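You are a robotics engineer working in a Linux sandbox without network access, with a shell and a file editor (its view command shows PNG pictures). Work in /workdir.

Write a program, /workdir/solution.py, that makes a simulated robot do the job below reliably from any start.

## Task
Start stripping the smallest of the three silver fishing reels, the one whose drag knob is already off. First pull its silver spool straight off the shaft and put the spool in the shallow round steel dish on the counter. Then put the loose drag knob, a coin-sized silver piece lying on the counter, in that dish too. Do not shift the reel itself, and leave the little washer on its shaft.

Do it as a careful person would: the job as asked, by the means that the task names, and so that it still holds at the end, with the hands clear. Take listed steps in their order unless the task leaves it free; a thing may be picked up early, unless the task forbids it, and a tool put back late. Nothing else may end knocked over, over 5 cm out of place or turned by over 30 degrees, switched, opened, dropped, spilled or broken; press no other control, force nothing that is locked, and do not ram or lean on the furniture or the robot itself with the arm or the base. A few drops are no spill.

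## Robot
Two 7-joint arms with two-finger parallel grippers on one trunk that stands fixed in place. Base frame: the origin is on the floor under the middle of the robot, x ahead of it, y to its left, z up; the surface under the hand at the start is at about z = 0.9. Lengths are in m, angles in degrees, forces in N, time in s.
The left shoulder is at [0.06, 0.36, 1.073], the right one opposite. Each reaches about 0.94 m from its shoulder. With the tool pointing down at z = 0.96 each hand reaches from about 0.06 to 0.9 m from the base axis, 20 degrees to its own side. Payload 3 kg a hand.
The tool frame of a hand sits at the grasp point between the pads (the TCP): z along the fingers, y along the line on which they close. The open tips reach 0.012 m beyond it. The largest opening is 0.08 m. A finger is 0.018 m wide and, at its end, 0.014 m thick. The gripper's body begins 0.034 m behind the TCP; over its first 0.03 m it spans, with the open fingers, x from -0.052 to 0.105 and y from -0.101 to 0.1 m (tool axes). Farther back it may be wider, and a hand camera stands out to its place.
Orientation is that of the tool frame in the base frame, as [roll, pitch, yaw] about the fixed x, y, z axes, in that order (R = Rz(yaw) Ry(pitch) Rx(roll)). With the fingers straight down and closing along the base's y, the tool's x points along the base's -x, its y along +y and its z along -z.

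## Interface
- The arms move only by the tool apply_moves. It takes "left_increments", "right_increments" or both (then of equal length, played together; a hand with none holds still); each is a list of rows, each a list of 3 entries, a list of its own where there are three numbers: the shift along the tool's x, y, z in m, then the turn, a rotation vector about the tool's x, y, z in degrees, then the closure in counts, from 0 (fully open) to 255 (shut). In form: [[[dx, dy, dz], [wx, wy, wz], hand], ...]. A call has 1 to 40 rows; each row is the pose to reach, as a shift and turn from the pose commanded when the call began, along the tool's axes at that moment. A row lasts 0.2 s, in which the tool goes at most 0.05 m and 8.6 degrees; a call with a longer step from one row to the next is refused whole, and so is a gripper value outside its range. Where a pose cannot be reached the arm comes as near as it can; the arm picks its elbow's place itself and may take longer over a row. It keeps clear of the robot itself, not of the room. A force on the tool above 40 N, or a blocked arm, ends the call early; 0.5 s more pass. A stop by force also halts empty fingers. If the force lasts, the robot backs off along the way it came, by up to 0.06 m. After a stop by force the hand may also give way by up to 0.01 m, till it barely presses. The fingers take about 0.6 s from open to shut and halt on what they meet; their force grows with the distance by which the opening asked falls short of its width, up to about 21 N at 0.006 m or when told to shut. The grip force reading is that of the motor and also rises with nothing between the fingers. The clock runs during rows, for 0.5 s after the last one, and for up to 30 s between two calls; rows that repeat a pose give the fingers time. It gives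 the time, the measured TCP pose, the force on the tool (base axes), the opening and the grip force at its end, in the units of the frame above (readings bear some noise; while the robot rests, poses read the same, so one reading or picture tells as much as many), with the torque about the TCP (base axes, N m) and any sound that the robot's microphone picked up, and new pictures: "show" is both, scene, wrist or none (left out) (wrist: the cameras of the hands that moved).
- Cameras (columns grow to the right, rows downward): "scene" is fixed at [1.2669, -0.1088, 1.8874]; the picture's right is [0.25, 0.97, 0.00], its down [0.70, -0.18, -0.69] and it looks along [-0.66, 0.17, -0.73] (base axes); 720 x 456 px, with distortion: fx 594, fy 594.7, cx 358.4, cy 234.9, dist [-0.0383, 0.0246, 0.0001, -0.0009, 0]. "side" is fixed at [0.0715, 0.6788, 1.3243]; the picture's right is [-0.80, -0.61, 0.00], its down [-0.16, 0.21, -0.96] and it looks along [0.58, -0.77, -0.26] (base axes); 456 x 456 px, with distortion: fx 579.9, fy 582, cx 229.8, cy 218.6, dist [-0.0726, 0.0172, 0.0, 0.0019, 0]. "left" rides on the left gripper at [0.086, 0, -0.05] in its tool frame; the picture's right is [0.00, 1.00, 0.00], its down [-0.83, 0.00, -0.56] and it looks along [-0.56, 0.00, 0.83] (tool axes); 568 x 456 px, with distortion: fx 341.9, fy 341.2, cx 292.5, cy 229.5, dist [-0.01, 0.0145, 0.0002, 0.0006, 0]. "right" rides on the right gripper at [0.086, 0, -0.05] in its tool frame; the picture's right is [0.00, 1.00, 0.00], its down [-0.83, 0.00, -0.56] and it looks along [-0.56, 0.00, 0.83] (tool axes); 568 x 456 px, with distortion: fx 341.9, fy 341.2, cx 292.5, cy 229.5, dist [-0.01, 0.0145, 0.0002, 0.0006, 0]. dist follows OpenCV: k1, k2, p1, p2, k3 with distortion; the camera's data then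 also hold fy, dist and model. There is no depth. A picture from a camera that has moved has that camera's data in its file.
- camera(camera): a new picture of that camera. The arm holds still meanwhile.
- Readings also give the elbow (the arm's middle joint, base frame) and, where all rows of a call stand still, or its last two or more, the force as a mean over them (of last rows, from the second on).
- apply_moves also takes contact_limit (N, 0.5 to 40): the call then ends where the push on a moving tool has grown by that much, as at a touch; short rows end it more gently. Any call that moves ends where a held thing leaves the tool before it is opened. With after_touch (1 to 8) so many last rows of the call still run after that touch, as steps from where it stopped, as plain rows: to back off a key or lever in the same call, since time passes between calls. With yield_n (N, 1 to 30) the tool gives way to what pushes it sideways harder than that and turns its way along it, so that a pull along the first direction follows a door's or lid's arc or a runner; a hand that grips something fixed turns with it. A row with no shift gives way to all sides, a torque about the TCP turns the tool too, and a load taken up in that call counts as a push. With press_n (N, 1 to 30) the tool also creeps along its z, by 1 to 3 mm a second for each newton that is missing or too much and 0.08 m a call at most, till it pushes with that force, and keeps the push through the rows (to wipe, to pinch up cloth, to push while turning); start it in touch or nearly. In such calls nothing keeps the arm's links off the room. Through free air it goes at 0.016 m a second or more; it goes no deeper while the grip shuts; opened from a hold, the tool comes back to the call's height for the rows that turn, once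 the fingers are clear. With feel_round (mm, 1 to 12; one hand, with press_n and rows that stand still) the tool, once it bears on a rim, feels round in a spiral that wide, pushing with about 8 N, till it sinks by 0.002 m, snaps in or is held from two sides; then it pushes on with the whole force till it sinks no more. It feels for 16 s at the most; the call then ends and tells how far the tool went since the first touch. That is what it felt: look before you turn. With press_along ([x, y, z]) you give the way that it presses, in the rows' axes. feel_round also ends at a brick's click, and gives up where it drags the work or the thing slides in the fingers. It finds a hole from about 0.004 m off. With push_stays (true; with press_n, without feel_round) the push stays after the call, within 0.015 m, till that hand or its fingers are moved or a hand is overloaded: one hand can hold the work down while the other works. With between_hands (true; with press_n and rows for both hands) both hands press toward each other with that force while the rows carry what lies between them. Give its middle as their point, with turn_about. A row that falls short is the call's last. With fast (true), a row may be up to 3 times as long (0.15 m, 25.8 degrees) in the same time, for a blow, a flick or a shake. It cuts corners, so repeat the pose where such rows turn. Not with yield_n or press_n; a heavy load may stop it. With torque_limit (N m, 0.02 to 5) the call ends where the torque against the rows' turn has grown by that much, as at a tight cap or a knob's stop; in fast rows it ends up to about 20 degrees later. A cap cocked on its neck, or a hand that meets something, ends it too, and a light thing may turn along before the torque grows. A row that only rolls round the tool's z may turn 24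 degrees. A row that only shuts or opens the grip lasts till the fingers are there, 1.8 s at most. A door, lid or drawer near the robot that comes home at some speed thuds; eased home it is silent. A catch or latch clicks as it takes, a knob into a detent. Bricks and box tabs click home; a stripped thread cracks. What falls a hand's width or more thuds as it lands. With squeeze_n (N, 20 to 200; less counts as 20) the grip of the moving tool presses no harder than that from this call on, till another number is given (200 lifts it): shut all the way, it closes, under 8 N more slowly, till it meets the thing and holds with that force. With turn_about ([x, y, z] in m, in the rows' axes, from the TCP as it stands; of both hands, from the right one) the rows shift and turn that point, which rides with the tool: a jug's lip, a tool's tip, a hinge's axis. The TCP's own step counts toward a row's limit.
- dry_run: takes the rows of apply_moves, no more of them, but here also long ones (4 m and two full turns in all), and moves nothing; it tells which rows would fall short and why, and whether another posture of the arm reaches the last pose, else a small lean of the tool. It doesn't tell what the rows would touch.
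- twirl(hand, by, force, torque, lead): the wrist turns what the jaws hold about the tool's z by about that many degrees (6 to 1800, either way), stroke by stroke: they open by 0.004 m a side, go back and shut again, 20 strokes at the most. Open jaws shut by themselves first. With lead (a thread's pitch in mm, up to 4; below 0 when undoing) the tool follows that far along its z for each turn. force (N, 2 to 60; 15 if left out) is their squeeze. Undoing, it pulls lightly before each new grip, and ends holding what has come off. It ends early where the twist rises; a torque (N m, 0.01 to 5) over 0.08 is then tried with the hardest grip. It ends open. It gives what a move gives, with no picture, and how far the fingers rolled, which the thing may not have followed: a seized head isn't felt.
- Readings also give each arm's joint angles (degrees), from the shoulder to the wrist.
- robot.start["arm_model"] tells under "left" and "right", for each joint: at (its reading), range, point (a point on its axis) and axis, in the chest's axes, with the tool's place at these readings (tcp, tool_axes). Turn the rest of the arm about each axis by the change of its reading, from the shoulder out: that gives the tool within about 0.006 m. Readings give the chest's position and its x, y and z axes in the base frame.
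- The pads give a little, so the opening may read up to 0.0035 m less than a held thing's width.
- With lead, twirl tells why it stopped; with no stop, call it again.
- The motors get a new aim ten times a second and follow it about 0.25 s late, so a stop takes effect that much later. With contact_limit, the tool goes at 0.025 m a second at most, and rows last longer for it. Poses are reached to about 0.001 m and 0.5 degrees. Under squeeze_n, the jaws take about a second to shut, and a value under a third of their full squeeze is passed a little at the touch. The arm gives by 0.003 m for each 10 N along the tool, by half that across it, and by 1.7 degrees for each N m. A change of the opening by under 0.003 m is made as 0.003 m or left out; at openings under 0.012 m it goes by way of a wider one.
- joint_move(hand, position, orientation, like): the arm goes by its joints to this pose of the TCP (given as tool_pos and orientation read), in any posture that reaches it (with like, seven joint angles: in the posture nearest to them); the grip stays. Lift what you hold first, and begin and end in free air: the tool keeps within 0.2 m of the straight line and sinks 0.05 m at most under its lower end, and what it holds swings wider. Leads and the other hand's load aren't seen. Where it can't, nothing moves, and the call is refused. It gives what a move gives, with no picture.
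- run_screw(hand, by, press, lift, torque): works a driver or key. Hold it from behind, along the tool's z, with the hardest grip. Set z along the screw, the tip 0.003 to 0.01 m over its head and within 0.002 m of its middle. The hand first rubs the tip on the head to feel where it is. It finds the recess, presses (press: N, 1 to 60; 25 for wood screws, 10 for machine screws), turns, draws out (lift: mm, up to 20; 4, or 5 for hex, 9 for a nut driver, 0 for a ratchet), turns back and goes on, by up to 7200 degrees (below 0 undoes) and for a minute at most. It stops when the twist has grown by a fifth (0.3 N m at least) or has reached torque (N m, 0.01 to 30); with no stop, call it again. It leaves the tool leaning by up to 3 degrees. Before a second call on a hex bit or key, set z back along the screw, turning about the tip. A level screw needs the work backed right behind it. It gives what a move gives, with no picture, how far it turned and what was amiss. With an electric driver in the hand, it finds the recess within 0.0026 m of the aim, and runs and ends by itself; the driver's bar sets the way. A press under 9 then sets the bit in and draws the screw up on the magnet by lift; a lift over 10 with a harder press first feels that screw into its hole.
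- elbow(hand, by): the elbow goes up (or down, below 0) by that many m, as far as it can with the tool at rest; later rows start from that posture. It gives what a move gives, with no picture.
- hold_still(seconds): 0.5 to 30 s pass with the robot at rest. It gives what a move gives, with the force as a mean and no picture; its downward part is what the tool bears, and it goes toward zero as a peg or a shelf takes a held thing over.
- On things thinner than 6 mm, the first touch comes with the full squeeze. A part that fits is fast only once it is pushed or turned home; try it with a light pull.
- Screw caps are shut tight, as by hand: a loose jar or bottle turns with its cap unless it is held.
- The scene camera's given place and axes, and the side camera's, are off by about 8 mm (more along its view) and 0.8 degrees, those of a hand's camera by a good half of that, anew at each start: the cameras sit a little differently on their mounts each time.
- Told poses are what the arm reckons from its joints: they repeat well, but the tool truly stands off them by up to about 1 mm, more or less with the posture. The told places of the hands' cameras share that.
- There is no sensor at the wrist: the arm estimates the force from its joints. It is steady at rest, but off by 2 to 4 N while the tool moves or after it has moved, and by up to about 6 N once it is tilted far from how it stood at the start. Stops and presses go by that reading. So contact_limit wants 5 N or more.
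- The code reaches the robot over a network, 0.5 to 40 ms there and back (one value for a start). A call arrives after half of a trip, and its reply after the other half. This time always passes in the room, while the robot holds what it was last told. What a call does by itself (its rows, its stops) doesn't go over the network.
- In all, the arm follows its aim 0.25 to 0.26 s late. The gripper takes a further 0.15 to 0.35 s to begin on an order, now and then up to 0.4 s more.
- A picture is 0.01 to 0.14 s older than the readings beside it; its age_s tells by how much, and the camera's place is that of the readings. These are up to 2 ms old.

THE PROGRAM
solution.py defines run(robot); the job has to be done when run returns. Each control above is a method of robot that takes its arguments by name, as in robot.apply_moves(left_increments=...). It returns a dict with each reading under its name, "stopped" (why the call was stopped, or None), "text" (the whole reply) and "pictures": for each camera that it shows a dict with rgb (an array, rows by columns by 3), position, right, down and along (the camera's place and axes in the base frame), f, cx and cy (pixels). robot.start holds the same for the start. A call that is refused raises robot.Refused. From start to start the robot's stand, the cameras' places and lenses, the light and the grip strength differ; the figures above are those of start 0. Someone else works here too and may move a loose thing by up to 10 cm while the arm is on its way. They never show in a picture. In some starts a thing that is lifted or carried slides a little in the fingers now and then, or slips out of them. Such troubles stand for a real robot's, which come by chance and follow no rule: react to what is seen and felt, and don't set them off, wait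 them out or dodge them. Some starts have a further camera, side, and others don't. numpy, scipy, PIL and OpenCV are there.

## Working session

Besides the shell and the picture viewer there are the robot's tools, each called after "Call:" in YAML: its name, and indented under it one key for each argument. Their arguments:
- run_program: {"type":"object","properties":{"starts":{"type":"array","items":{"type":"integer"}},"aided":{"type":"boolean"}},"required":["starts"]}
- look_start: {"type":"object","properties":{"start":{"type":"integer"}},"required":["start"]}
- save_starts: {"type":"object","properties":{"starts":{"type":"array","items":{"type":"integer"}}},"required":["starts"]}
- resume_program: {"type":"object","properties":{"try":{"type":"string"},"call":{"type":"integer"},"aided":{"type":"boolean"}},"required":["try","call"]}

Start 0 reads:
time_s: 0.0
left_tool_pos: [0.6157, 0.2658, 1.2662]
left_orientation: [-180.0, 0.0, 179.9]
left_contact_force: [0.0, 0.0, 0.0]
left_ft_torque: [0.0, 0.0, 0.0]
left_finger_gap: 0.0799
left_grip_force: 0.1
left_joint angles: [5.0, 1.9, 4.8, 87.5, -0.1, 90.6, 9.7]
left_elbow: [0.1521, 0.3451, 1.386]
right_tool_pos: [0.6585, -0.2345, 1.2349]
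right_orientation: [-180.0, 0.0, 180.0]
right_contact_force: [0.0, 0.0, 0.0]
right_ft_torque: [0.0, 0.0, 0.0]
right_finger_gap: 0.0799
right_grip_force: 0.0
right_joint angles: [7.2, 10.4, 5.3, 81.1, -0.9, 88.6, 12.4]
right_elbow: [0.1961, -0.3351, 1.3692]
chest position: [-0.0001, -0.0001, 1.073]
chest axes: [[1.0, -0.0002, 0.0], [0.0002, 1.0, 0.0], [0.0, 0.0, 1.0]]
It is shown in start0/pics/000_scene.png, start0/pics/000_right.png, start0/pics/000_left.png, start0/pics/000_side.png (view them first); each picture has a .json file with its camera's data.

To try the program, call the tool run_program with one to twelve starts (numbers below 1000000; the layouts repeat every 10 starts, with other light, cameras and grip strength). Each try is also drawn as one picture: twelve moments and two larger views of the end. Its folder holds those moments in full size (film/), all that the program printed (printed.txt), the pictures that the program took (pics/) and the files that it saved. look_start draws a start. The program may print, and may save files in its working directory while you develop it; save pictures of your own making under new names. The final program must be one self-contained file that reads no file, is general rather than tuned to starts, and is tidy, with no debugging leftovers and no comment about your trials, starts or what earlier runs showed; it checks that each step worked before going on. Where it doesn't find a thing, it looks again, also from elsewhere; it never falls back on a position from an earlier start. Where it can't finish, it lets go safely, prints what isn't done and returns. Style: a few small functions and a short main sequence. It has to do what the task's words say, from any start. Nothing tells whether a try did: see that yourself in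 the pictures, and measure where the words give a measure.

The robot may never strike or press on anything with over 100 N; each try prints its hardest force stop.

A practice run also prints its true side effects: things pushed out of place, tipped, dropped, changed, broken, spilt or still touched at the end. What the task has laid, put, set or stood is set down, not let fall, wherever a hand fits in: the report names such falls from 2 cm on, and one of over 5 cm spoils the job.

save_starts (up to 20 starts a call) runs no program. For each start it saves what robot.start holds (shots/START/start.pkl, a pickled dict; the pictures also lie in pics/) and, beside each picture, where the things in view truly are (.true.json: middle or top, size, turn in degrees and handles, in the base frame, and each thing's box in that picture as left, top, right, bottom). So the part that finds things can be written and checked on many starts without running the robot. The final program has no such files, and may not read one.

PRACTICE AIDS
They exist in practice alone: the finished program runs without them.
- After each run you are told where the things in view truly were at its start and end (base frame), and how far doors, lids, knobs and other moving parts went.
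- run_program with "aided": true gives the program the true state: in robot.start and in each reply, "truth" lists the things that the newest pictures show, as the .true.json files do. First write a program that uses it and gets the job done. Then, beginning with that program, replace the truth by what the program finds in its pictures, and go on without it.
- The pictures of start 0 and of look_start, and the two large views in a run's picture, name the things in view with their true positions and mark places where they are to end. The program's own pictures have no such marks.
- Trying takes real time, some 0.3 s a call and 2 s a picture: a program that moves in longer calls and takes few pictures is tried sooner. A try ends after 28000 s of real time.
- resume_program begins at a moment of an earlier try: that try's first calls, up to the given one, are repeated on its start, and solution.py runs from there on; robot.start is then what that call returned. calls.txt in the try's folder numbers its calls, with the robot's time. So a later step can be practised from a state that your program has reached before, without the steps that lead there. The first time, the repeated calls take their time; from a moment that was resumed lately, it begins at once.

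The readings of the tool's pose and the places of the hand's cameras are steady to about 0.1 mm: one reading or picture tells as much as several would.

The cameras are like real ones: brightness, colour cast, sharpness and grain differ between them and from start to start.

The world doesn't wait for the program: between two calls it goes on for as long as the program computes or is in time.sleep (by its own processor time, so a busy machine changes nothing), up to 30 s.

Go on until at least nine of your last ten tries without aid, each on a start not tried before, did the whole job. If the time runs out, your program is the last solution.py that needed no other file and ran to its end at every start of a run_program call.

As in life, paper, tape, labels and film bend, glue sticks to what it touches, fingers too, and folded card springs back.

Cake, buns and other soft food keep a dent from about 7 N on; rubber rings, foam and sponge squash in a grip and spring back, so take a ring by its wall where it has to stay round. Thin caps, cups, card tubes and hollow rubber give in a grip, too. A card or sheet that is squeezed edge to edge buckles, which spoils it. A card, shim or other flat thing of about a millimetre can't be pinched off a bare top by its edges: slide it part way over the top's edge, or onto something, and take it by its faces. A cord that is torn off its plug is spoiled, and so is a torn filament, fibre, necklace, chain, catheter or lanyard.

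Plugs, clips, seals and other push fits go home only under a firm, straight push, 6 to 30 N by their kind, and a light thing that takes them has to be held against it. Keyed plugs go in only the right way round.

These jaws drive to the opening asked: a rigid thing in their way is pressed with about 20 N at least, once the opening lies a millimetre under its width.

```bash
cd /workdir; ls -laR . | head -50; cat start0/pics/*.json; nproc; free -g; python3 -c "import cv2, scipy, numpy; print(cv2.__version__, scipy.__version__, numpy.__version__)"; pip list 2>/dev/null
```

```text
.:
total 16
drwxr-xr-x  4 agent agent 4096 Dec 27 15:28 .
drwxr-xr-x 22 root  root  4096 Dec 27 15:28 ..
drwxr-xr-x  2 agent agent 4096 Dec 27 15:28 pics
drwxr-xr-x  3 agent agent 4096 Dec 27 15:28 start0

./pics:
total 8
drwxr-xr-x 2 agent agent 4096 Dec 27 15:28 .
drwxr-xr-x 4 agent agent 4096 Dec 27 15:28 ..

./start0:
total 12
drwxr-xr-x 3 agent agent 4096 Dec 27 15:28 .
drwxr-xr-x 4 agent agent 4096 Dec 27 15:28 ..
drwxr-xr-x 2 agent agent 4096 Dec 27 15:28 pics

./start0/pics:
total 1692
drwxr-xr-x 2 agent agent   4096 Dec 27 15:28 .
drwxr-xr-x 3 agent agent   4096 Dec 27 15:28 ..
-rw-r--r-- 1 agent agent    269 Jan  1  1970 000_left.json
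-rw-r--r-- 1 agent agent 434963 Jan  1  1970 000_left.png
-rw-r--r-- 1 agent agent    271 Jan  1  1970 000_right.json
-rw-r--r-- 1 agent agent 418803 Jan  1  1970 000_right.png
-rw-r--r-- 1 agent agent    277 Jan  1  1970 000_scene.json
-rw-r--r-- 1 agent agent 533782 Jan  1  1970 000_scene.png
-rw-r--r-- 1 agent agent    273 Jan  1  1970 000_side.json
-rw-r--r-- 1 agent agent 308933 Jan  1  1970 000_side.png
{"position": [0.53, 0.2656, 1.316], "right": [-0.0006, 1.0, -0.0006], "down": [0.8268, 0.0008, 0.5626], "along": [0.5626, -0.0001, -0.8268], "f": 341.9, "cx": 292.5, "cy": 229.5, "fy": 341.2, "dist": [-0.01, 0.0145, 0.0002, 0.0006, 0], "model": "radial", "age_s": 0.08}{"position": [0.5724, -0.2335, 1.2854], "right": [-0.002, 1.0, -0.0002], "down": [0.8272, 0.0018, 0.5619], "along": [0.5619, 0.001, -0.8272], "f": 341.9, "cx": 292.5, "cy": 229.5, "fy": 341.2, "dist": [-0.01, 0.0145, 0.0002, 0.0006, 0], "model": "radial", "age_s": 0.093}{"position": [1.2669, -0.1088, 1.8874], "right": [0.2473, 0.9689, 0.0], "down": [0.7049, -0.1799, -0.6861], "along": [-0.6648, 0.1697, -0.7275], "f": 594.0, "cx": 358.4, "cy": 234.9, "fy": 594.7, "dist": [-0.0383, 0.0246, 0.0001, -0.0009, 0], "model": "radial", "age_s": 0.109}{"position": [0.0715, 0.6788, 1.3243], "right": [-0.7953, -0.6062, 0.0], "down": [-0.1603, 0.2103, -0.9644], "along": [0.5847, -0.767, -0.2644], "f": 579.9, "cx": 229.8, "cy": 218.6, "fy": 582.0, "dist": [-0.0726, 0.0172, 0.0, 0.0019, 0], "model": "radial", "age_s": 0.103}2
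               total        used        free      shared  buff/cache   available
Mem:               3           0           3           0           0           3
Swap:              0           0           0
4.12.0 1.16.1 2.3.5
```

View /workdir/start0/pics/000_scene.png

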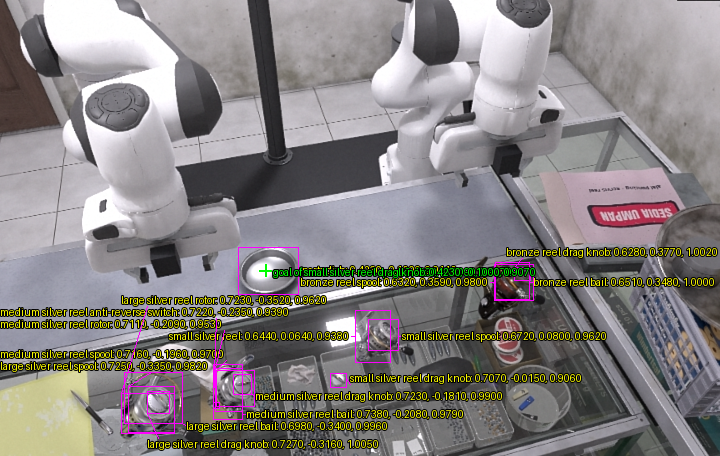

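View /workdir/start0/pics/000_right.png

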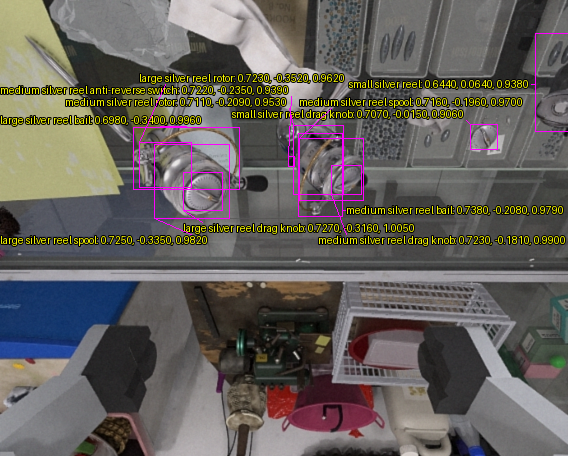

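View /workdir/start0/pics/000_left.png

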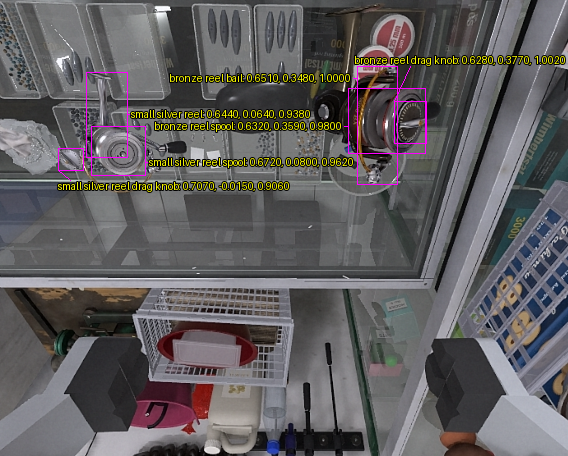

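View /workdir/start0/pics/000_side.png

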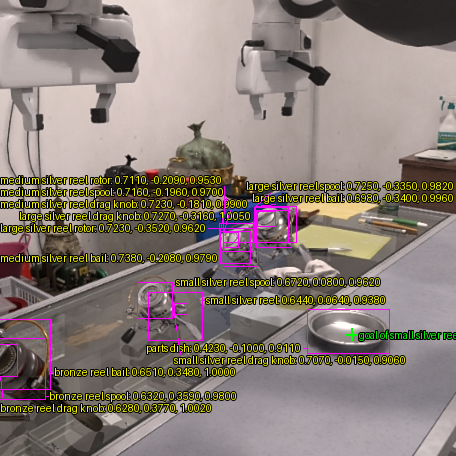

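Call:
save_starts:
  starts: [0,1,2,3,4,5,6,7,8,9,10,11,12,13,14,15,16,17,18,19]

```text
shots/0: start.pkl, pics/000_scene.true.json, pics/000_right.true.json, pics/000_left.true.json, pics/000_side.true.json
shots/1: start.pkl, pics/000_scene.true.json, pics/000_right.true.json, pics/000_left.true.json, pics/000_side.true.json
shots/2: start.pkl, pics/000_scene.true.json, pics/000_right.true.json, pics/000_left.true.json, pics/000_side.true.json
shots/3: start.pkl, pics/000_scene.true.json, pics/000_right.true.json, pics/000_left.true.json, pics/000_side.true.json
shots/4: start.pkl, pics/000_scene.true.json, pics/000_right.true.json, pics/000_left.true.json, pics/000_side.true.json
shots/5: start.pkl, pics/000_scene.true.json, pics/000_right.true.json, pics/000_left.true.json, pics/000_side.true.json
shots/6: start.pkl, pics/000_scene.true.json, pics/000_right.true.json, pics/000_left.true.json, pics/000_side.true.json
shots/7: start.pkl, pics/000_scene.true.json, pics/000_right.true.json, pics/000_left.true.json, pics/000_side.true.json
shots/8: start.pkl, pics/000_scene.true.json, pics/000_right.true.json, pics/000_left.true.json, pics/000_side.true.json
shots/9: start.pkl, pics/000_scene.true.json, pics/000_right.true.json, pics/000_left.true.json, pics/000_side.true.json
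shots/10: start.pkl, pics/000_scene.true.json, pics/000_right.true.json, pics/000_left.true.json, pics/000_side.true.json
shots/11: start.pkl, pics/000_scene.true.json, pics/000_right.true.json, pics/000_left.true.json, pics/000_side.true.json
shots/12: start.pkl, pics/000_scene.true.json, pics/000_right.true.json, pics/000_left.true.json, pics/000_side.true.json
shots/13: start.pkl, pics/000_scene.true.json, pics/000_right.true.json, pics/000_left.true.json, pics/000_side.true.json
shots/14: start.pkl, pics/000_scene.true.json, pics/000_right.true.json, pics/000_left.true.json, pics/000_side.true.json
shots/15: start.pkl, pics/000_scene.true.json, pics/000_right.true.json, pics/000_left.true.json, pics/000_side.true.json
shots/16: start.pkl, pics/000_scene.true.json, pics/000_right.true.json, pics/000_left.true.json, pics/000_side.true.json
shots/17: start.pkl, pics/000_scene.true.json, pics/000_right.true.json, pics/000_left.true.json, pics/000_side.true.json
shots/18: start.pkl, pics/000_scene.true.json, pics/000_right.true.json, pics/000_left.true.json, pics/000_side.true.json
shots/19: start.pkl, pics/000_scene.true.json, pics/000_right.true.json, pics/000_left.true.json, pics/000_side.true.json
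```

```bash
cd /workdir; ls shots/0 shots/0/pics; cat shots/0/pics/000_scene.true.json; echo; python3 -c "
import pickle
d=pickle.load(open('shots/0/start.pkl','rb'))
for k,v in d.items():
    if k=='pictures':
        for c,p in v.items(): print(c,{a:(b if a!='rgb' else b.shape) for a,b in p.items()})
    else: print(k,repr(v))
"
```

```text
shots/0:
pics
start.pkl

shots/0/pics:
000_left.json
000_left.png
000_left.true.json
000_right.json
000_right.png
000_right.true.json
000_scene.json
000_scene.png
000_scene.true.json
000_side.json
000_side.png
000_side.true.json
{"time_s": 0.0, "things": [{"name": "small silver reel", "centre": [0.644, 0.064, 0.938], "size": [0.032, 0.087, 0.097], "yaw": -103.0, "tilt": 40, "foot_top_z": [0.884, 0.992], "box": [355, 310, 390, 362]}, {"name": "small silver reel spool", "centre": [0.672, 0.08, 0.962], "size": [0.045, 0.044, 0.038], "yaw": -103.0, "tilt": 40, "foot_top_z": [0.93, 0.994], "box": [368, 319, 398, 350]}, {"name": "parts dish", "centre": [0.423, -0.1, 0.911], "size": [0.124, 0.121, 0.023], "yaw": -90.0, "tilt": 0, "foot_top_z": [0.9, 0.923], "box": [238, 247, 298, 294]}, {"name": "small silver reel drag knob", "centre": [0.707, -0.015, 0.906], "size": [0.027, 0.027, 0.012], "yaw": -90.0, "tilt": 0, "foot_top_z": [0.9, 0.912], "box": [330, 373, 346, 387]}, {"name": "large silver reel drag knob", "centre": [0.727, -0.316, 1.005], "size": [0.035, 0.035, 0.017], "yaw": -115.0, "tilt": 40, "foot_top_z": [0.985, 1.025], "box": [147, 391, 169, 413]}, {"name": "medium silver reel drag knob", "centre": [0.723, -0.181, 0.99], "size": [0.032, 0.032, 0.014], "yaw": -129.0, "tilt": 40, "foot_top_z": [0.972, 1.007], "box": [233, 374, 251, 394]}, {"name": "large silver reel bail", "centre": [0.698, -0.34, 0.996], "handles": [[0.672, -0.31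, 0.985]], "moves": "turns", "axis": [0.37, 0.7, -0.61], "pivot": [0.725, -0.335, 0.982], "now": -0.0, "shut_open": [0.0, 118.0], "box": [124, 372, 182, 423]}, {"name": "medium silver reel bail", "centre": [0.738, -0.208, 0.979], "handles": [[0.729, -0.228, 1.007]], "moves": "turns", "axis": [-0.96, 0.04, 0.26], "pivot": [0.717, -0.196, 0.97], "now": -0.0, "shut_open": [0.0, 118.0], "box": [213, 364, 242, 419]}, {"name": "medium silver reel spool", "centre": [0.716, -0.196, 0.97], "size": [0.052, 0.05, 0.043], "yaw": -129.0, "tilt": 40, "foot_top_z": [0.934, 1.006], "box": [216, 370, 254, 406]}, {"name": "large silver reel spool", "centre": [0.725, -0.335, 0.982], "size": [0.06, 0.058, 0.05], "yaw": -115.0, "tilt": 40, "foot_top_z": [0.939, 1.024], "box": [128, 386, 174, 432]}, {"name": "bronze reel bail", "centre": [0.651, 0.348, 1.0], "handles": [[0.63, 0.325, 1.026]], "moves": "turns", "axis": [-0.99, -0.04, -0.16], "pivot": [0.632, 0.36, 0.98], "now": -0.0, "shut_open": [0.0, 118.0], "box": [495, 262, 529, 299]}, {"name": "bronze reel drag knob", "centre": [0.628, 0.377, 1.002], "size": [0.036, 0.036, 0.016], "yaw": -93.0, "tilt": 40, "foot_top_z": [0.982, 1.022], "box": [514, 267, 530, 280]}, {"name": "medium silver reel rotor", "centre": [0.711, -0.209, 0.953], "moves": "turns", "axis": [-0.24, -0.59, -0.77], "pivot": [0.71, -0.211, 0.95], "now": -0.0, "shut_open": [0.0, 360.0], "box": [215, 368, 242, 411]}, {"name": "bronze reel spool", "centre": [0.632, 0.359, 0.98], "size": [0.059, 0.057, 0.049], "yaw": -93.0, "tilt": 40, "foot_top_z": [0.939, 1.021], "box": [494, 264, 533, 300]}, {"name": "medium silver reel anti-reverse switch", "centre": [0.722, -0.235, 0.939], "moves": "turns", "axis": [0.24, 0.59, 0.77], "pivot": [0.72, -0.232, 0.937], "now": -22.0, "shut_open":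 [-22.0, 22.0], "box": [213, 402, 219, 408]}, {"name": "large silver reel rotor", "centre": [0.723, -0.352, 0.962], "moves": "turns", "axis": [-0.08, -0.64, -0.77], "pivot": [0.723, -0.354, 0.959], "now": 0.0, "shut_open": [0.0, 360.0], "box": [121, 393, 174, 433]}]}
stopped None
text 'time_s: 0.0\nleft_tool_pos: [0.6157, 0.2658, 1.2662]\nleft_orientation: [-180.0, 0.0, 179.9]\nleft_contact_force: [0.0, 0.0, 0.0]\nleft_ft_torque: [0.0, 0.0, 0.0]\nleft_finger_gap: 0.0799\nleft_grip_force: 0.1\nleft_joint angles: [5.0, 1.9, 4.8, 87.5, -0.1, 90.6, 9.7]\nleft_elbow: [0.1521, 0.3451, 1.386]\nright_tool_pos: [0.6585, -0.2345, 1.2349]\nright_orientation: [-180.0, 0.0, 180.0]\nright_contact_force: [0.0, 0.0, 0.0]\nright_ft_torque: [0.0, 0.0, 0.0]\nright_finger_gap: 0.0799\nright_grip_force: 0.0\nright_joint angles: [7.2, 10.4, 5.3, 81.1, -0.9, 88.6, 12.4]\nright_elbow: [0.1961, -0.3351, 1.3692]\nchest position: [-0.0001, -0.0001, 1.073]\nchest axes: [[1.0, -0.0002, 0.0], [0.0002, 1.0, 0.0], [0.0, 0.0, 1.0]]'
time_s 0.0
left_tool_pos [0.6157, 0.2658, 1.2662]
left_orientation [-180.0, 0.0, 179.9]
left_contact_force [0.0, 0.0, 0.0]
left_ft_torque [0.0, 0.0, 0.0]
left_finger_gap 0.0799
left_grip_force 0.1
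left_joint angles [5.0, 1.9, 4.8, 87.5, -0.1, 90.6, 9.7]
left_elbow [0.1521, 0.3451, 1.386]
right_tool_pos [0.6585, -0.2345, 1.2349]
right_orientation [-180.0, 0.0, 180.0]
right_contact_force [0.0, 0.0, 0.0]
right_ft_torque [0.0, 0.0, 0.0]
right_finger_gap 0.0799
right_grip_force 0.0
right_joint angles [7.2, 10.4, 5.3, 81.1, -0.9, 88.6, 12.4]
right_elbow [0.1961, -0.3351, 1.3692]
chest position [-0.0001, -0.0001, 1.073]
chest axes [[1.0, -0.0002, 0.0], [0.0002, 1.0, 0.0], [0.0, 0.0, 1.0]]
scene {'position': array([ 1.2669, -0.1088,  1.8874]), 'right': array([0.2473, 0.9689, 0.    ]), 'down': array([ 0.7049, -0.1799, -0.6861]), 'along': array([-0.6648,  0.1697, -0.7275]), 'f': 594.0, 'cx': 358.4, 'cy': 234.9, 'fy': 594.7, 'dist': array([-0.0383,  0.0246,  0.0001, -0.0009,  0.    ]), 'model': 'radial', 'age_s': 0.109, 'rgb': (456, 720, 3)}
right {'position': array([ 0.5724, -0.2335,  1.2854]), 'right': array([-2.e-03,  1.e+00, -2.e-04]), 'down': array([0.8272, 0.0018, 0.5619]), 'along': array([ 0.5619,  0.001 , -0.8272]), 'f': 341.9, 'cx': 292.5, 'cy': 229.5, 'fy': 341.2, 'dist': array([-0.01  ,  0.0145,  0.0002,  0.0006,  0.    ]), 'model': 'radial', 'age_s': 0.093, 'rgb': (456, 568, 3)}
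left {'position': array([0.53  , 0.2656, 1.316 ]), 'right': array([-6.e-04,  1.e+00, -6.e-04]), 'down': array([8.268e-01, 8.000e-04, 5.626e-01]), 'along': array([ 5.626e-01, -1.000e-04, -8.268e-01]), 'f': 341.9, 'cx': 292.5, 'cy': 229.5, 'fy': 341.2, 'dist': array([-0.01  ,  0.0145,  0.0002,  0.0006,  0.    ]), 'model': 'radial', 'age_s': 0.08, 'rgb': (456, 568, 3)}
side {'position': array([0.0715, 0.6788, 1.3243]), 'right': array([-0.7953, -0.6062,  0.    ]), 'down': array([-0.1603,  0.2103, -0.9644]), 'along': array([ 0.5847, -0.767 , -0.2644]), 'f': 579.9, 'cx': 229.8, 'cy': 218.6, 'fy': 582.0, 'dist': array([-0.0726,  0.0172,  0.    ,  0.0019,  0.    ]), 'model': 'radial', 'age_s': 0.103, 'rgb': (456, 456, 3)}
arm_model {'left': {'at': [4.95, 1.85, 4.78, 87.5, -0.14, 90.65, 9.68], 'range': [[-164.0, 164.0], [-99.0, 99.0], [-164.0, 164.0], [6.0, 174.0], [-164.0, 164.0], [-33.0, 179.0], [-209.0, 119.0]], 'point': [[0.06, 0.36, 0.0], [0.06, 0.36, 0.0], [0.0702, 0.3591, 0.3158], [0.1514, 0.3452, 0.3132], [0.529, 0.2807, 0.4001], [0.529, 0.2807, 0.4001], [0.6158, 0.2658, 0.2931]], 'axis': [[0.0, 0.0, -1.0], [0.0863, 0.9963, 0.0], [-0.0322, 0.0028, -0.9995], [0.1689, 0.9856, -0.0027], [-0.9856, 0.1689, -0.0115], [0.1689, 0.9856, -0.0002], [-0.0001, 0.0002, 1.0]], 'slides': [False, False, False, False, False, False, False], 'tcp': [0.6158, 0.2658, 0.1931], 'tool_axes': [[-1.0, 0.0008, -0.0001], [0.0008, 1.0, -0.0002], [0.0001, -0.0002, -1.0]]}, 'right': {'at': [7.19, 10.36, 5.3, 81.12, -0.93, 88.59, 12.41], 'range': [[-164.0, 164.0], [-99.0, 99.0], [-164.0, 164.0], [6.0, 174.0], [-164.0, 164.0], [-33.0, 179.0], [-209.0, 119.0]], 'point': [[0.06, -0.36, 0.0], [0.06, -0.36, 0.0], [0.1164, -0.3529, 0.3109], [0.1956, -0.3352, 0.2961], [0.5728, -0.2535, 0.369], [0.5728, -0.2535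, 0.369], [0.6587, -0.2345, 0.2619]], 'axis': [[0.0, 0.0, 1.0], [-0.1251, 0.9921, 0.0], [0.1784, 0.0225, 0.9837], [-0.2148, 0.9765, 0.0166], [0.9763, 0.2152, -0.025], [-0.2152, 0.9766, 0.0003], [-0.0005, 0.0002, -1.0]], 'slides': [False, False, False, False, False, False, False], 'tcp': [0.6586, -0.2345, 0.1619], 'tool_axes': [[-1.0, -0.0003, 0.0005], [-0.0003, 1.0, 0.0002], [-0.0005, 0.0002, -1.0]]}}
```

```bash
cd /workdir; cat > summ.py <<'E'
import json,glob,pickle,sys
for s in map(int,sys.argv[1:]):
    d=pickle.load(open(f'shots/{s}/start.pkl','rb'))
    th={}
    for f in glob.glob(f'shots/{s}/pics/*.true.json'):
        for t in json.load(open(f))['things']: th[t['name']]=t
    print('==',s,list(d['pictures']),d['left_tool_pos'],d['right_tool_pos'],d['left_orientation'],d['right_orientation'],d['pictures']['scene']['position'],d['chest position'])
    for n in sorted(th):
        t=th[n]
        if 'size' in t and ('small' in n or 'dish' in n or 'spool' in n or 'reel' not in n): print('   ',n,t['centre'],t['size'],t['yaw'],t['tilt'],t['foot_top_z'])
        elif 'small' in n: print('   ',t)
E
python3 summ.py 0 1 2 3 4 5 6 7 8 9 10 11
```

```text
== 0 ['scene', 'right', 'left', 'side'] [0.6157, 0.2658, 1.2662] [0.6585, -0.2345, 1.2349] [-180.0, 0.0, 179.9] [-180.0, 0.0, 180.0] [ 1.2669 -0.1088  1.8874] [-0.0001, -0.0001, 1.073]
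    bronze reel spool [0.632, 0.359, 0.98] [0.059, 0.057, 0.049] -93.0 40 [0.939, 1.021]
    large silver reel spool [0.725, -0.335, 0.982] [0.06, 0.058, 0.05] -115.0 40 [0.939, 1.024]
    medium silver reel spool [0.716, -0.196, 0.97] [0.052, 0.05, 0.043] -129.0 40 [0.934, 1.006]
    parts dish [0.423, -0.1, 0.911] [0.124, 0.121, 0.023] -90.0 0 [0.9, 0.923]
    small silver reel [0.644, 0.064, 0.938] [0.032, 0.087, 0.097] -103.0 40 [0.884, 0.992]
    small silver reel drag knob [0.707, -0.015, 0.906] [0.027, 0.027, 0.012] -90.0 0 [0.9, 0.912]
    small silver reel spool [0.672, 0.08, 0.962] [0.045, 0.044, 0.038] -103.0 40 [0.93, 0.994]
== 1 ['scene', 'right', 'left', 'side'] [0.5209, 0.2899, 1.2115] [0.5315, -0.1685, 1.1904] [180.0, 0.0, 180.0] [-180.0, -0.1, -180.0] [1.0359 0.0284 1.6499] [-0.0001, 0.0001, 1.0729]
    bronze reel spool [0.682, 0.409, 0.98] [0.059, 0.057, 0.049] -93.0 40 [0.939, 1.021]
    medium silver reel spool [0.766, -0.146, 0.97] [0.052, 0.05, 0.043] -129.0 40 [0.934, 1.006]
    parts dish [0.473, -0.05, 0.911] [0.124, 0.121, 0.023] -90.0 0 [0.9, 0.923]
    small silver reel [0.694, 0.114, 0.938] [0.032, 0.087, 0.097] -103.0 40 [0.884, 0.992]
    small silver reel drag knob [0.757, 0.035, 0.906] [0.027, 0.027, 0.012] -90.0 0 [0.9, 0.912]
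    small silver reel spool [0.722, 0.13, 0.962] [0.045, 0.044, 0.038] -103.0 40 [0.93, 0.994]
== 2 ['scene', 'right', 'left', 'side'] [0.6165, 0.2835, 1.2591] [0.4905, -0.2401, 1.2157] [180.0, 0.0, -180.0] [-180.0, 0.0, -180.0] [0.2263 0.6354 1.4834] [-0.0001, 0.0, 1.073]
    bronze reel spool [0.682, 0.359, 0.98] [0.059, 0.057, 0.049] -93.0 40 [0.939, 1.021]
    medium silver reel spool [0.766, -0.196, 0.97] [0.052, 0.05, 0.043] -129.0 40 [0.934, 1.006]
    parts dish [0.473, -0.1, 0.911] [0.124, 0.121, 0.023] -90.0 0 [0.9, 0.923]
    small silver reel [0.694, 0.064, 0.938] [0.032, 0.087, 0.097] -103.0 40 [0.884, 0.992]
    small silver reel drag knob [0.757, -0.015, 0.906] [0.027, 0.027, 0.012] -90.0 0 [0.9, 0.912]
    small silver reel spool [0.722, 0.08, 0.962] [0.045, 0.044, 0.038] -103.0 40 [0.93, 0.994]
== 3 ['scene', 'right', 'left', 'side'] [0.587, 0.2651, 1.1765] [0.4605, -0.1528, 1.2678] [-179.9, 0.0, 179.9] [180.0, 0.0, 180.0] [1.0523 0.2112 1.5625] [0.0001, 0.0001, 1.073]
    bronze reel spool [0.632, 0.36, 0.98] [0.059, 0.057, 0.049] -93.0 40 [0.939, 1.021]
    parts dish [0.423, -0.1, 0.911] [0.124, 0.121, 0.023] -90.0 0 [0.9, 0.923]
    small silver reel [0.644, 0.064, 0.938] [0.032, 0.087, 0.097] -103.0 40 [0.884, 0.992]
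    {'name': 'small silver reel bail', 'centre': [0.691, 0.093, 0.959], 'handles': [[0.712, 0.081, 0.978]], 'moves': 'turns', 'axis': [-0.31, -0.74, 0.59], 'pivot': [0.672, 0.081, 0.962], 'now': -0.0, 'shut_open': [0.0, 118.0], 'box': [46, 217, 145, 272]}
    {'name': 'small silver reel crank', 'centre': [0.678, 0.085, 0.913], 'handles': [[0.686, 0.126, 0.914]], 'moves': 'turns', 'axis': [0.17, 0.76, -0.62], 'pivot': [0.67, 0.049, 0.922], 'now': -0.0, 'shut_open': [0.0, 360.0], 'box': [95, 193, 150, 219]}
    small silver reel drag knob [0.707, -0.015, 0.906] [0.027, 0.027, 0.012] -90.0 0 [0.9, 0.912]
    {'name': 'small silver reel grip', 'centre': [0.687, 0.127, 0.913], 'moves': 'turns', 'axis': [-0.17, -0.76, 0.62], 'pivot': [0.684, 0.116, 0.921], 'now': 0.0, 'shut_open': [0.0, 360.0], 'box': [147, 203, 173, 219]}
    {'name': 'small silver reel rotor', 'centre': [0.673, 0.068, 0.946], 'moves': 'turns', 'axis': [0.05, -0.64, -0.77], 'pivot': [0.673, 0.066, 0.944], 'now': -0.0, 'shut_open': [0.0, 360.0], 'box': [49, 194, 128, 234]}
    small silver reel spool [0.672, 0.081, 0.962] [0.045, 0.044, 0.038] -103.0 40 [0.93, 0.994]
== 4 ['scene', 'right', 'left', 'side'] [0.5572, 0.2562, 1.2393] [0.5468, -0.153, 1.1778] [180.0, 0.0, 180.0] [-180.0, 0.0, -179.9] [1.1006 0.0209 1.5769] [-0.0001, 0.0001, 1.073]
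    bronze reel spool [0.682, 0.41, 0.98] [0.059, 0.057, 0.049] -93.0 40 [0.939, 1.021]
    large silver reel spool [0.775, -0.285, 0.982] [0.06, 0.058, 0.05] -115.0 40 [0.939, 1.024]
    medium silver reel spool [0.766, -0.146, 0.97] [0.052, 0.05, 0.043] -129.0 40 [0.934, 1.006]
    parts dish [0.473, -0.05, 0.911] [0.124, 0.121, 0.023] -90.0 0 [0.9, 0.923]
    small silver reel [0.694, 0.114, 0.938] [0.032, 0.087, 0.097] -103.0 40 [0.884, 0.992]
    small silver reel drag knob [0.757, 0.035, 0.906] [0.027, 0.027, 0.012] -90.0 0 [0.9, 0.912]
    small silver reel spool [0.722, 0.131, 0.962] [0.045, 0.044, 0.038] -103.0 40 [0.93, 0.994]
== 5 ['scene', 'right', 'left', 'side'] [0.5173, 0.2744, 1.1917] [0.5334, -0.2621, 1.2129] [-180.0, 0.1, -180.0] [180.0, 0.0, -180.0] [ 0.9109 -0.3469  1.645 ] [-0.0001, 0.0001, 1.0731]
    bronze reel spool [0.682, 0.359, 0.98] [0.059, 0.057, 0.049] -93.0 40 [0.939, 1.021]
    large silver reel spool [0.775, -0.335, 0.982] [0.06, 0.058, 0.05] -115.0 40 [0.939, 1.024]
    parts dish [0.473, -0.1, 0.911] [0.124, 0.121, 0.023] -90.0 0 [0.9, 0.923]
    small silver reel [0.694, 0.064, 0.938] [0.032, 0.087, 0.097] -103.0 40 [0.884, 0.992]
    small silver reel drag knob [0.757, -0.015, 0.906] [0.027, 0.027, 0.012] -90.0 0 [0.9, 0.912]
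    small silver reel spool [0.722, 0.08, 0.962] [0.045, 0.044, 0.038] -103.0 40 [0.93, 0.994]
== 6 ['scene', 'right', 'left', 'side'] [0.5111, 0.1692, 1.1848] [0.601, -0.3196, 1.2538] [180.0, 0.0, -180.0] [180.0, 0.0, 180.0] [1.1014 0.119  1.4611] [0.0001, -0.0001, 1.073]
    bronze reel spool [0.632, 0.36, 0.98] [0.059, 0.057, 0.049] -93.0 40 [0.939, 1.021]
    large silver reel spool [0.725, -0.335, 0.982] [0.06, 0.058, 0.05] -115.0 40 [0.939, 1.024]
    parts dish [0.423, -0.1, 0.911] [0.124, 0.121, 0.023] -90.0 0 [0.9, 0.923]
    small silver reel [0.644, 0.064, 0.938] [0.032, 0.087, 0.097] -103.0 40 [0.884, 0.992]
    {'name': 'small silver reel bail', 'centre': [0.691, 0.093, 0.959], 'handles': [[0.712, 0.081, 0.978]], 'moves': 'turns', 'axis': [-0.31, -0.74, 0.59], 'pivot': [0.672, 0.081, 0.962], 'now': -0.0, 'shut_open': [0.0, 118.0], 'box': [176, 267, 246, 319]}
    small silver reel drag knob [0.707, -0.015, 0.906] [0.027, 0.027, 0.012] -90.0 0 [0.9, 0.912]
    {'name': 'small silver reel rotor', 'centre': [0.673, 0.068, 0.946], 'moves': 'turns', 'axis': [0.05, -0.64, -0.77], 'pivot': [0.673, 0.066, 0.944], 'now': -0.0, 'shut_open': [0.0, 360.0], 'box': [173, 248, 236, 288]}
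    small silver reel spool [0.672, 0.081, 0.962] [0.045, 0.044, 0.038] -103.0 40 [0.93, 0.994]
== 7 ['scene', 'right', 'left', 'side'] [0.5938, 0.2387, 1.201] [0.478, -0.2076, 1.2357] [-180.0, 0.0, 180.0] [180.0, 0.0, 180.0] [ 1.1117 -0.2671  1.4657] [0.0001, -0.0001, 1.073]
    bronze reel spool [0.682, 0.409, 0.98] [0.059, 0.057, 0.049] -93.0 40 [0.939, 1.021]
    parts dish [0.473, -0.05, 0.911] [0.124, 0.121, 0.023] -90.0 0 [0.9, 0.923]
    small silver reel [0.694, 0.114, 0.938] [0.032, 0.087, 0.097] -103.0 40 [0.884, 0.992]
    {'name': 'small silver reel anti-reverse switch', 'centre': [0.742, 0.102, 0.934], 'moves': 'turns', 'axis': [-0.05, 0.64, 0.77], 'pivot': [0.738, 0.103, 0.933], 'now': -22.0, 'shut_open': [-22.0, 22.0]}
    {'name': 'small silver reel bail', 'centre': [0.741, 0.142, 0.959], 'handles': [[0.762, 0.131, 0.978]], 'moves': 'turns', 'axis': [-0.31, -0.74, 0.59], 'pivot': [0.722, 0.131, 0.962], 'now': -0.0, 'shut_open': [0.0, 118.0], 'box': [158, 237, 231, 286]}
    {'name': 'small silver reel crank', 'centre': [0.728, 0.135, 0.913], 'handles': [[0.737, 0.176, 0.914]], 'moves': 'turns', 'axis': [0.17, 0.76, -0.62], 'pivot': [0.72, 0.099, 0.922], 'now': -0.0, 'shut_open': [0.0, 360.0], 'box': [184, 215, 233, 238]}
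    small silver reel drag knob [0.757, 0.035, 0.906] [0.027, 0.027, 0.012] -90.0 0 [0.9, 0.912]
    {'name': 'small silver reel grip', 'centre': [0.737, 0.176, 0.913], 'moves': 'turns', 'axis': [-0.17, -0.76, 0.62], 'pivot': [0.734, 0.166, 0.921], 'now': 0.0, 'shut_open': [0.0, 360.0], 'box': [231, 223, 253, 238]}
    {'name': 'small silver reel rotor', 'centre': [0.723, 0.118, 0.946], 'moves': 'turns', 'axis': [0.05, -0.64, -0.77], 'pivot': [0.723, 0.116, 0.944], 'now': -0.0, 'shut_open': [0.0, 360.0], 'box': [156, 217, 220, 254]}
    small silver reel spool [0.722, 0.13, 0.962] [0.045, 0.044, 0.038] -103.0 40 [0.93, 0.994]
== 8 ['scene', 'right', 'left', 'side'] [0.5723, 0.2067, 1.2781] [0.6269, -0.242, 1.203] [180.0, 0.2, -179.9] [180.0, 0.0, 180.0] [1.2004 0.3677 1.8796] [-0.0, -0.0, 1.0731]
    large silver reel spool [0.775, -0.335, 0.982] [0.06, 0.058, 0.05] -115.0 40 [0.939, 1.024]
    medium silver reel spool [0.766, -0.196, 0.97] [0.052, 0.05, 0.043] -129.0 40 [0.934, 1.006]
    parts dish [0.473, -0.1, 0.911] [0.124, 0.121, 0.023] -90.0 0 [0.9, 0.923]
    small silver reel [0.694, 0.064, 0.938] [0.032, 0.087, 0.097] -103.0 40 [0.884, 0.992]
    small silver reel drag knob [0.757, -0.015, 0.906] [0.027, 0.027, 0.012] -90.0 0 [0.9, 0.912]
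    small silver reel spool [0.722, 0.08, 0.962] [0.045, 0.044, 0.038] -103.0 40 [0.93, 0.994]
== 9 ['scene', 'right', 'left', 'side'] [0.6171, 0.2785, 1.2739] [0.5374, -0.1997, 1.2652] [180.0, 0.0, -180.0] [180.0, 0.0, 179.9] [0.9149 0.0929 1.7215] [0.0, 0.0001, 1.0731]
    bronze reel spool [0.632, 0.359, 0.98] [0.059, 0.057, 0.049] -93.0 40 [0.939, 1.021]
    medium silver reel spool [0.716, -0.196, 0.97] [0.052, 0.05, 0.043] -129.0 40 [0.934, 1.006]
    parts dish [0.423, -0.1, 0.911] [0.124, 0.121, 0.023] -90.0 0 [0.9, 0.923]
    small silver reel [0.644, 0.064, 0.938] [0.032, 0.087, 0.097] -103.0 40 [0.884, 0.992]
    small silver reel drag knob [0.707, -0.015, 0.906] [0.027, 0.027, 0.012] -90.0 0 [0.9, 0.912]
    small silver reel spool [0.672, 0.08, 0.962] [0.045, 0.044, 0.038] -103.0 40 [0.93, 0.994]
== 10 ['scene', 'right', 'left', 'side'] [0.5893, 0.3018, 1.2371] [0.5589, -0.2322, 1.2154] [180.0, 0.0, -180.0] [180.0, 0.0, 180.0] [ 0.8896 -0.0949  1.7217] [0.0, -0.0001, 1.0729]
    bronze reel spool [0.632, 0.359, 0.98] [0.059, 0.057, 0.049] -93.0 40 [0.939, 1.021]
    large silver reel spool [0.725, -0.335, 0.982] [0.06, 0.058, 0.05] -115.0 40 [0.939, 1.024]
    medium silver reel spool [0.716, -0.196, 0.97] [0.052, 0.05, 0.043] -129.0 40 [0.934, 1.006]
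    parts dish [0.423, -0.1, 0.911] [0.124, 0.121, 0.023] -90.0 0 [0.9, 0.923]
    small silver reel [0.644, 0.064, 0.938] [0.032, 0.087, 0.097] -103.0 40 [0.884, 0.992]
    small silver reel drag knob [0.707, -0.015, 0.906] [0.027, 0.027, 0.012] -90.0 0 [0.9, 0.912]
    small silver reel spool [0.672, 0.08, 0.962] [0.045, 0.044, 0.038] -103.0 40 [0.93, 0.994]
== 11 ['scene', 'right', 'left', 'side'] [0.5503, 0.2181, 1.2616] [0.5032, -0.1423, 1.2258] [-180.0, 0.1, 180.0] [-180.0, 0.0, -180.0] [1.3349 0.3317 1.7807] [0.0001, 0.0001, 1.073]
    bronze reel spool [0.682, 0.409, 0.98] [0.059, 0.057, 0.049] -93.0 40 [0.939, 1.021]
    medium silver reel spool [0.766, -0.146, 0.97] [0.052, 0.05, 0.043] -129.0 40 [0.934, 1.006]
    parts dish [0.473, -0.05, 0.911] [0.124, 0.121, 0.023] -90.0 0 [0.9, 0.923]
    small silver reel [0.694, 0.114, 0.938] [0.032, 0.087, 0.097] -103.0 40 [0.884, 0.992]
    {'name': 'small silver reel bail', 'centre': [0.741, 0.142, 0.959], 'handles': [[0.762, 0.131, 0.978]], 'moves': 'turns', 'axis': [-0.31, -0.74, 0.59], 'pivot': [0.722, 0.131, 0.962], 'now': -0.0, 'shut_open': [0.0, 118.0], 'box': [202, 233, 257, 273]}
    small silver reel drag knob [0.757, 0.035, 0.906] [0.027, 0.027, 0.012] -90.0 0 [0.9, 0.912]
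    {'name': 'small silver reel rotor', 'centre': [0.723, 0.118, 0.946], 'moves': 'turns', 'axis': [0.05, -0.64, -0.77], 'pivot': [0.723, 0.116, 0.944], 'now': -0.0, 'shut_open': [0.0, 360.0], 'box': [198, 216, 227, 246]}
    small silver reel spool [0.722, 0.13, 0.962] [0.045, 0.044, 0.038] -103.0 40 [0.93, 0.994]
```

```bash
cd /workdir; mkdir -p v; python3 -c "
import cv2,numpy as np
ims=[cv2.imread(f'shots/{s}/pics/000_scene.png') for s in range(10)]
for k in range(2):
    a=ims[k*6:k*6+6]
    while len(a)%2: a.append(np.zeros_like(a[0]))
    cv2.imwrite(f'v/sc{k}.png',np.vstack([np.hstack(a[i:i+2]) for i in range(0,len(a),2)]))
"
```

```text
(no output)
```

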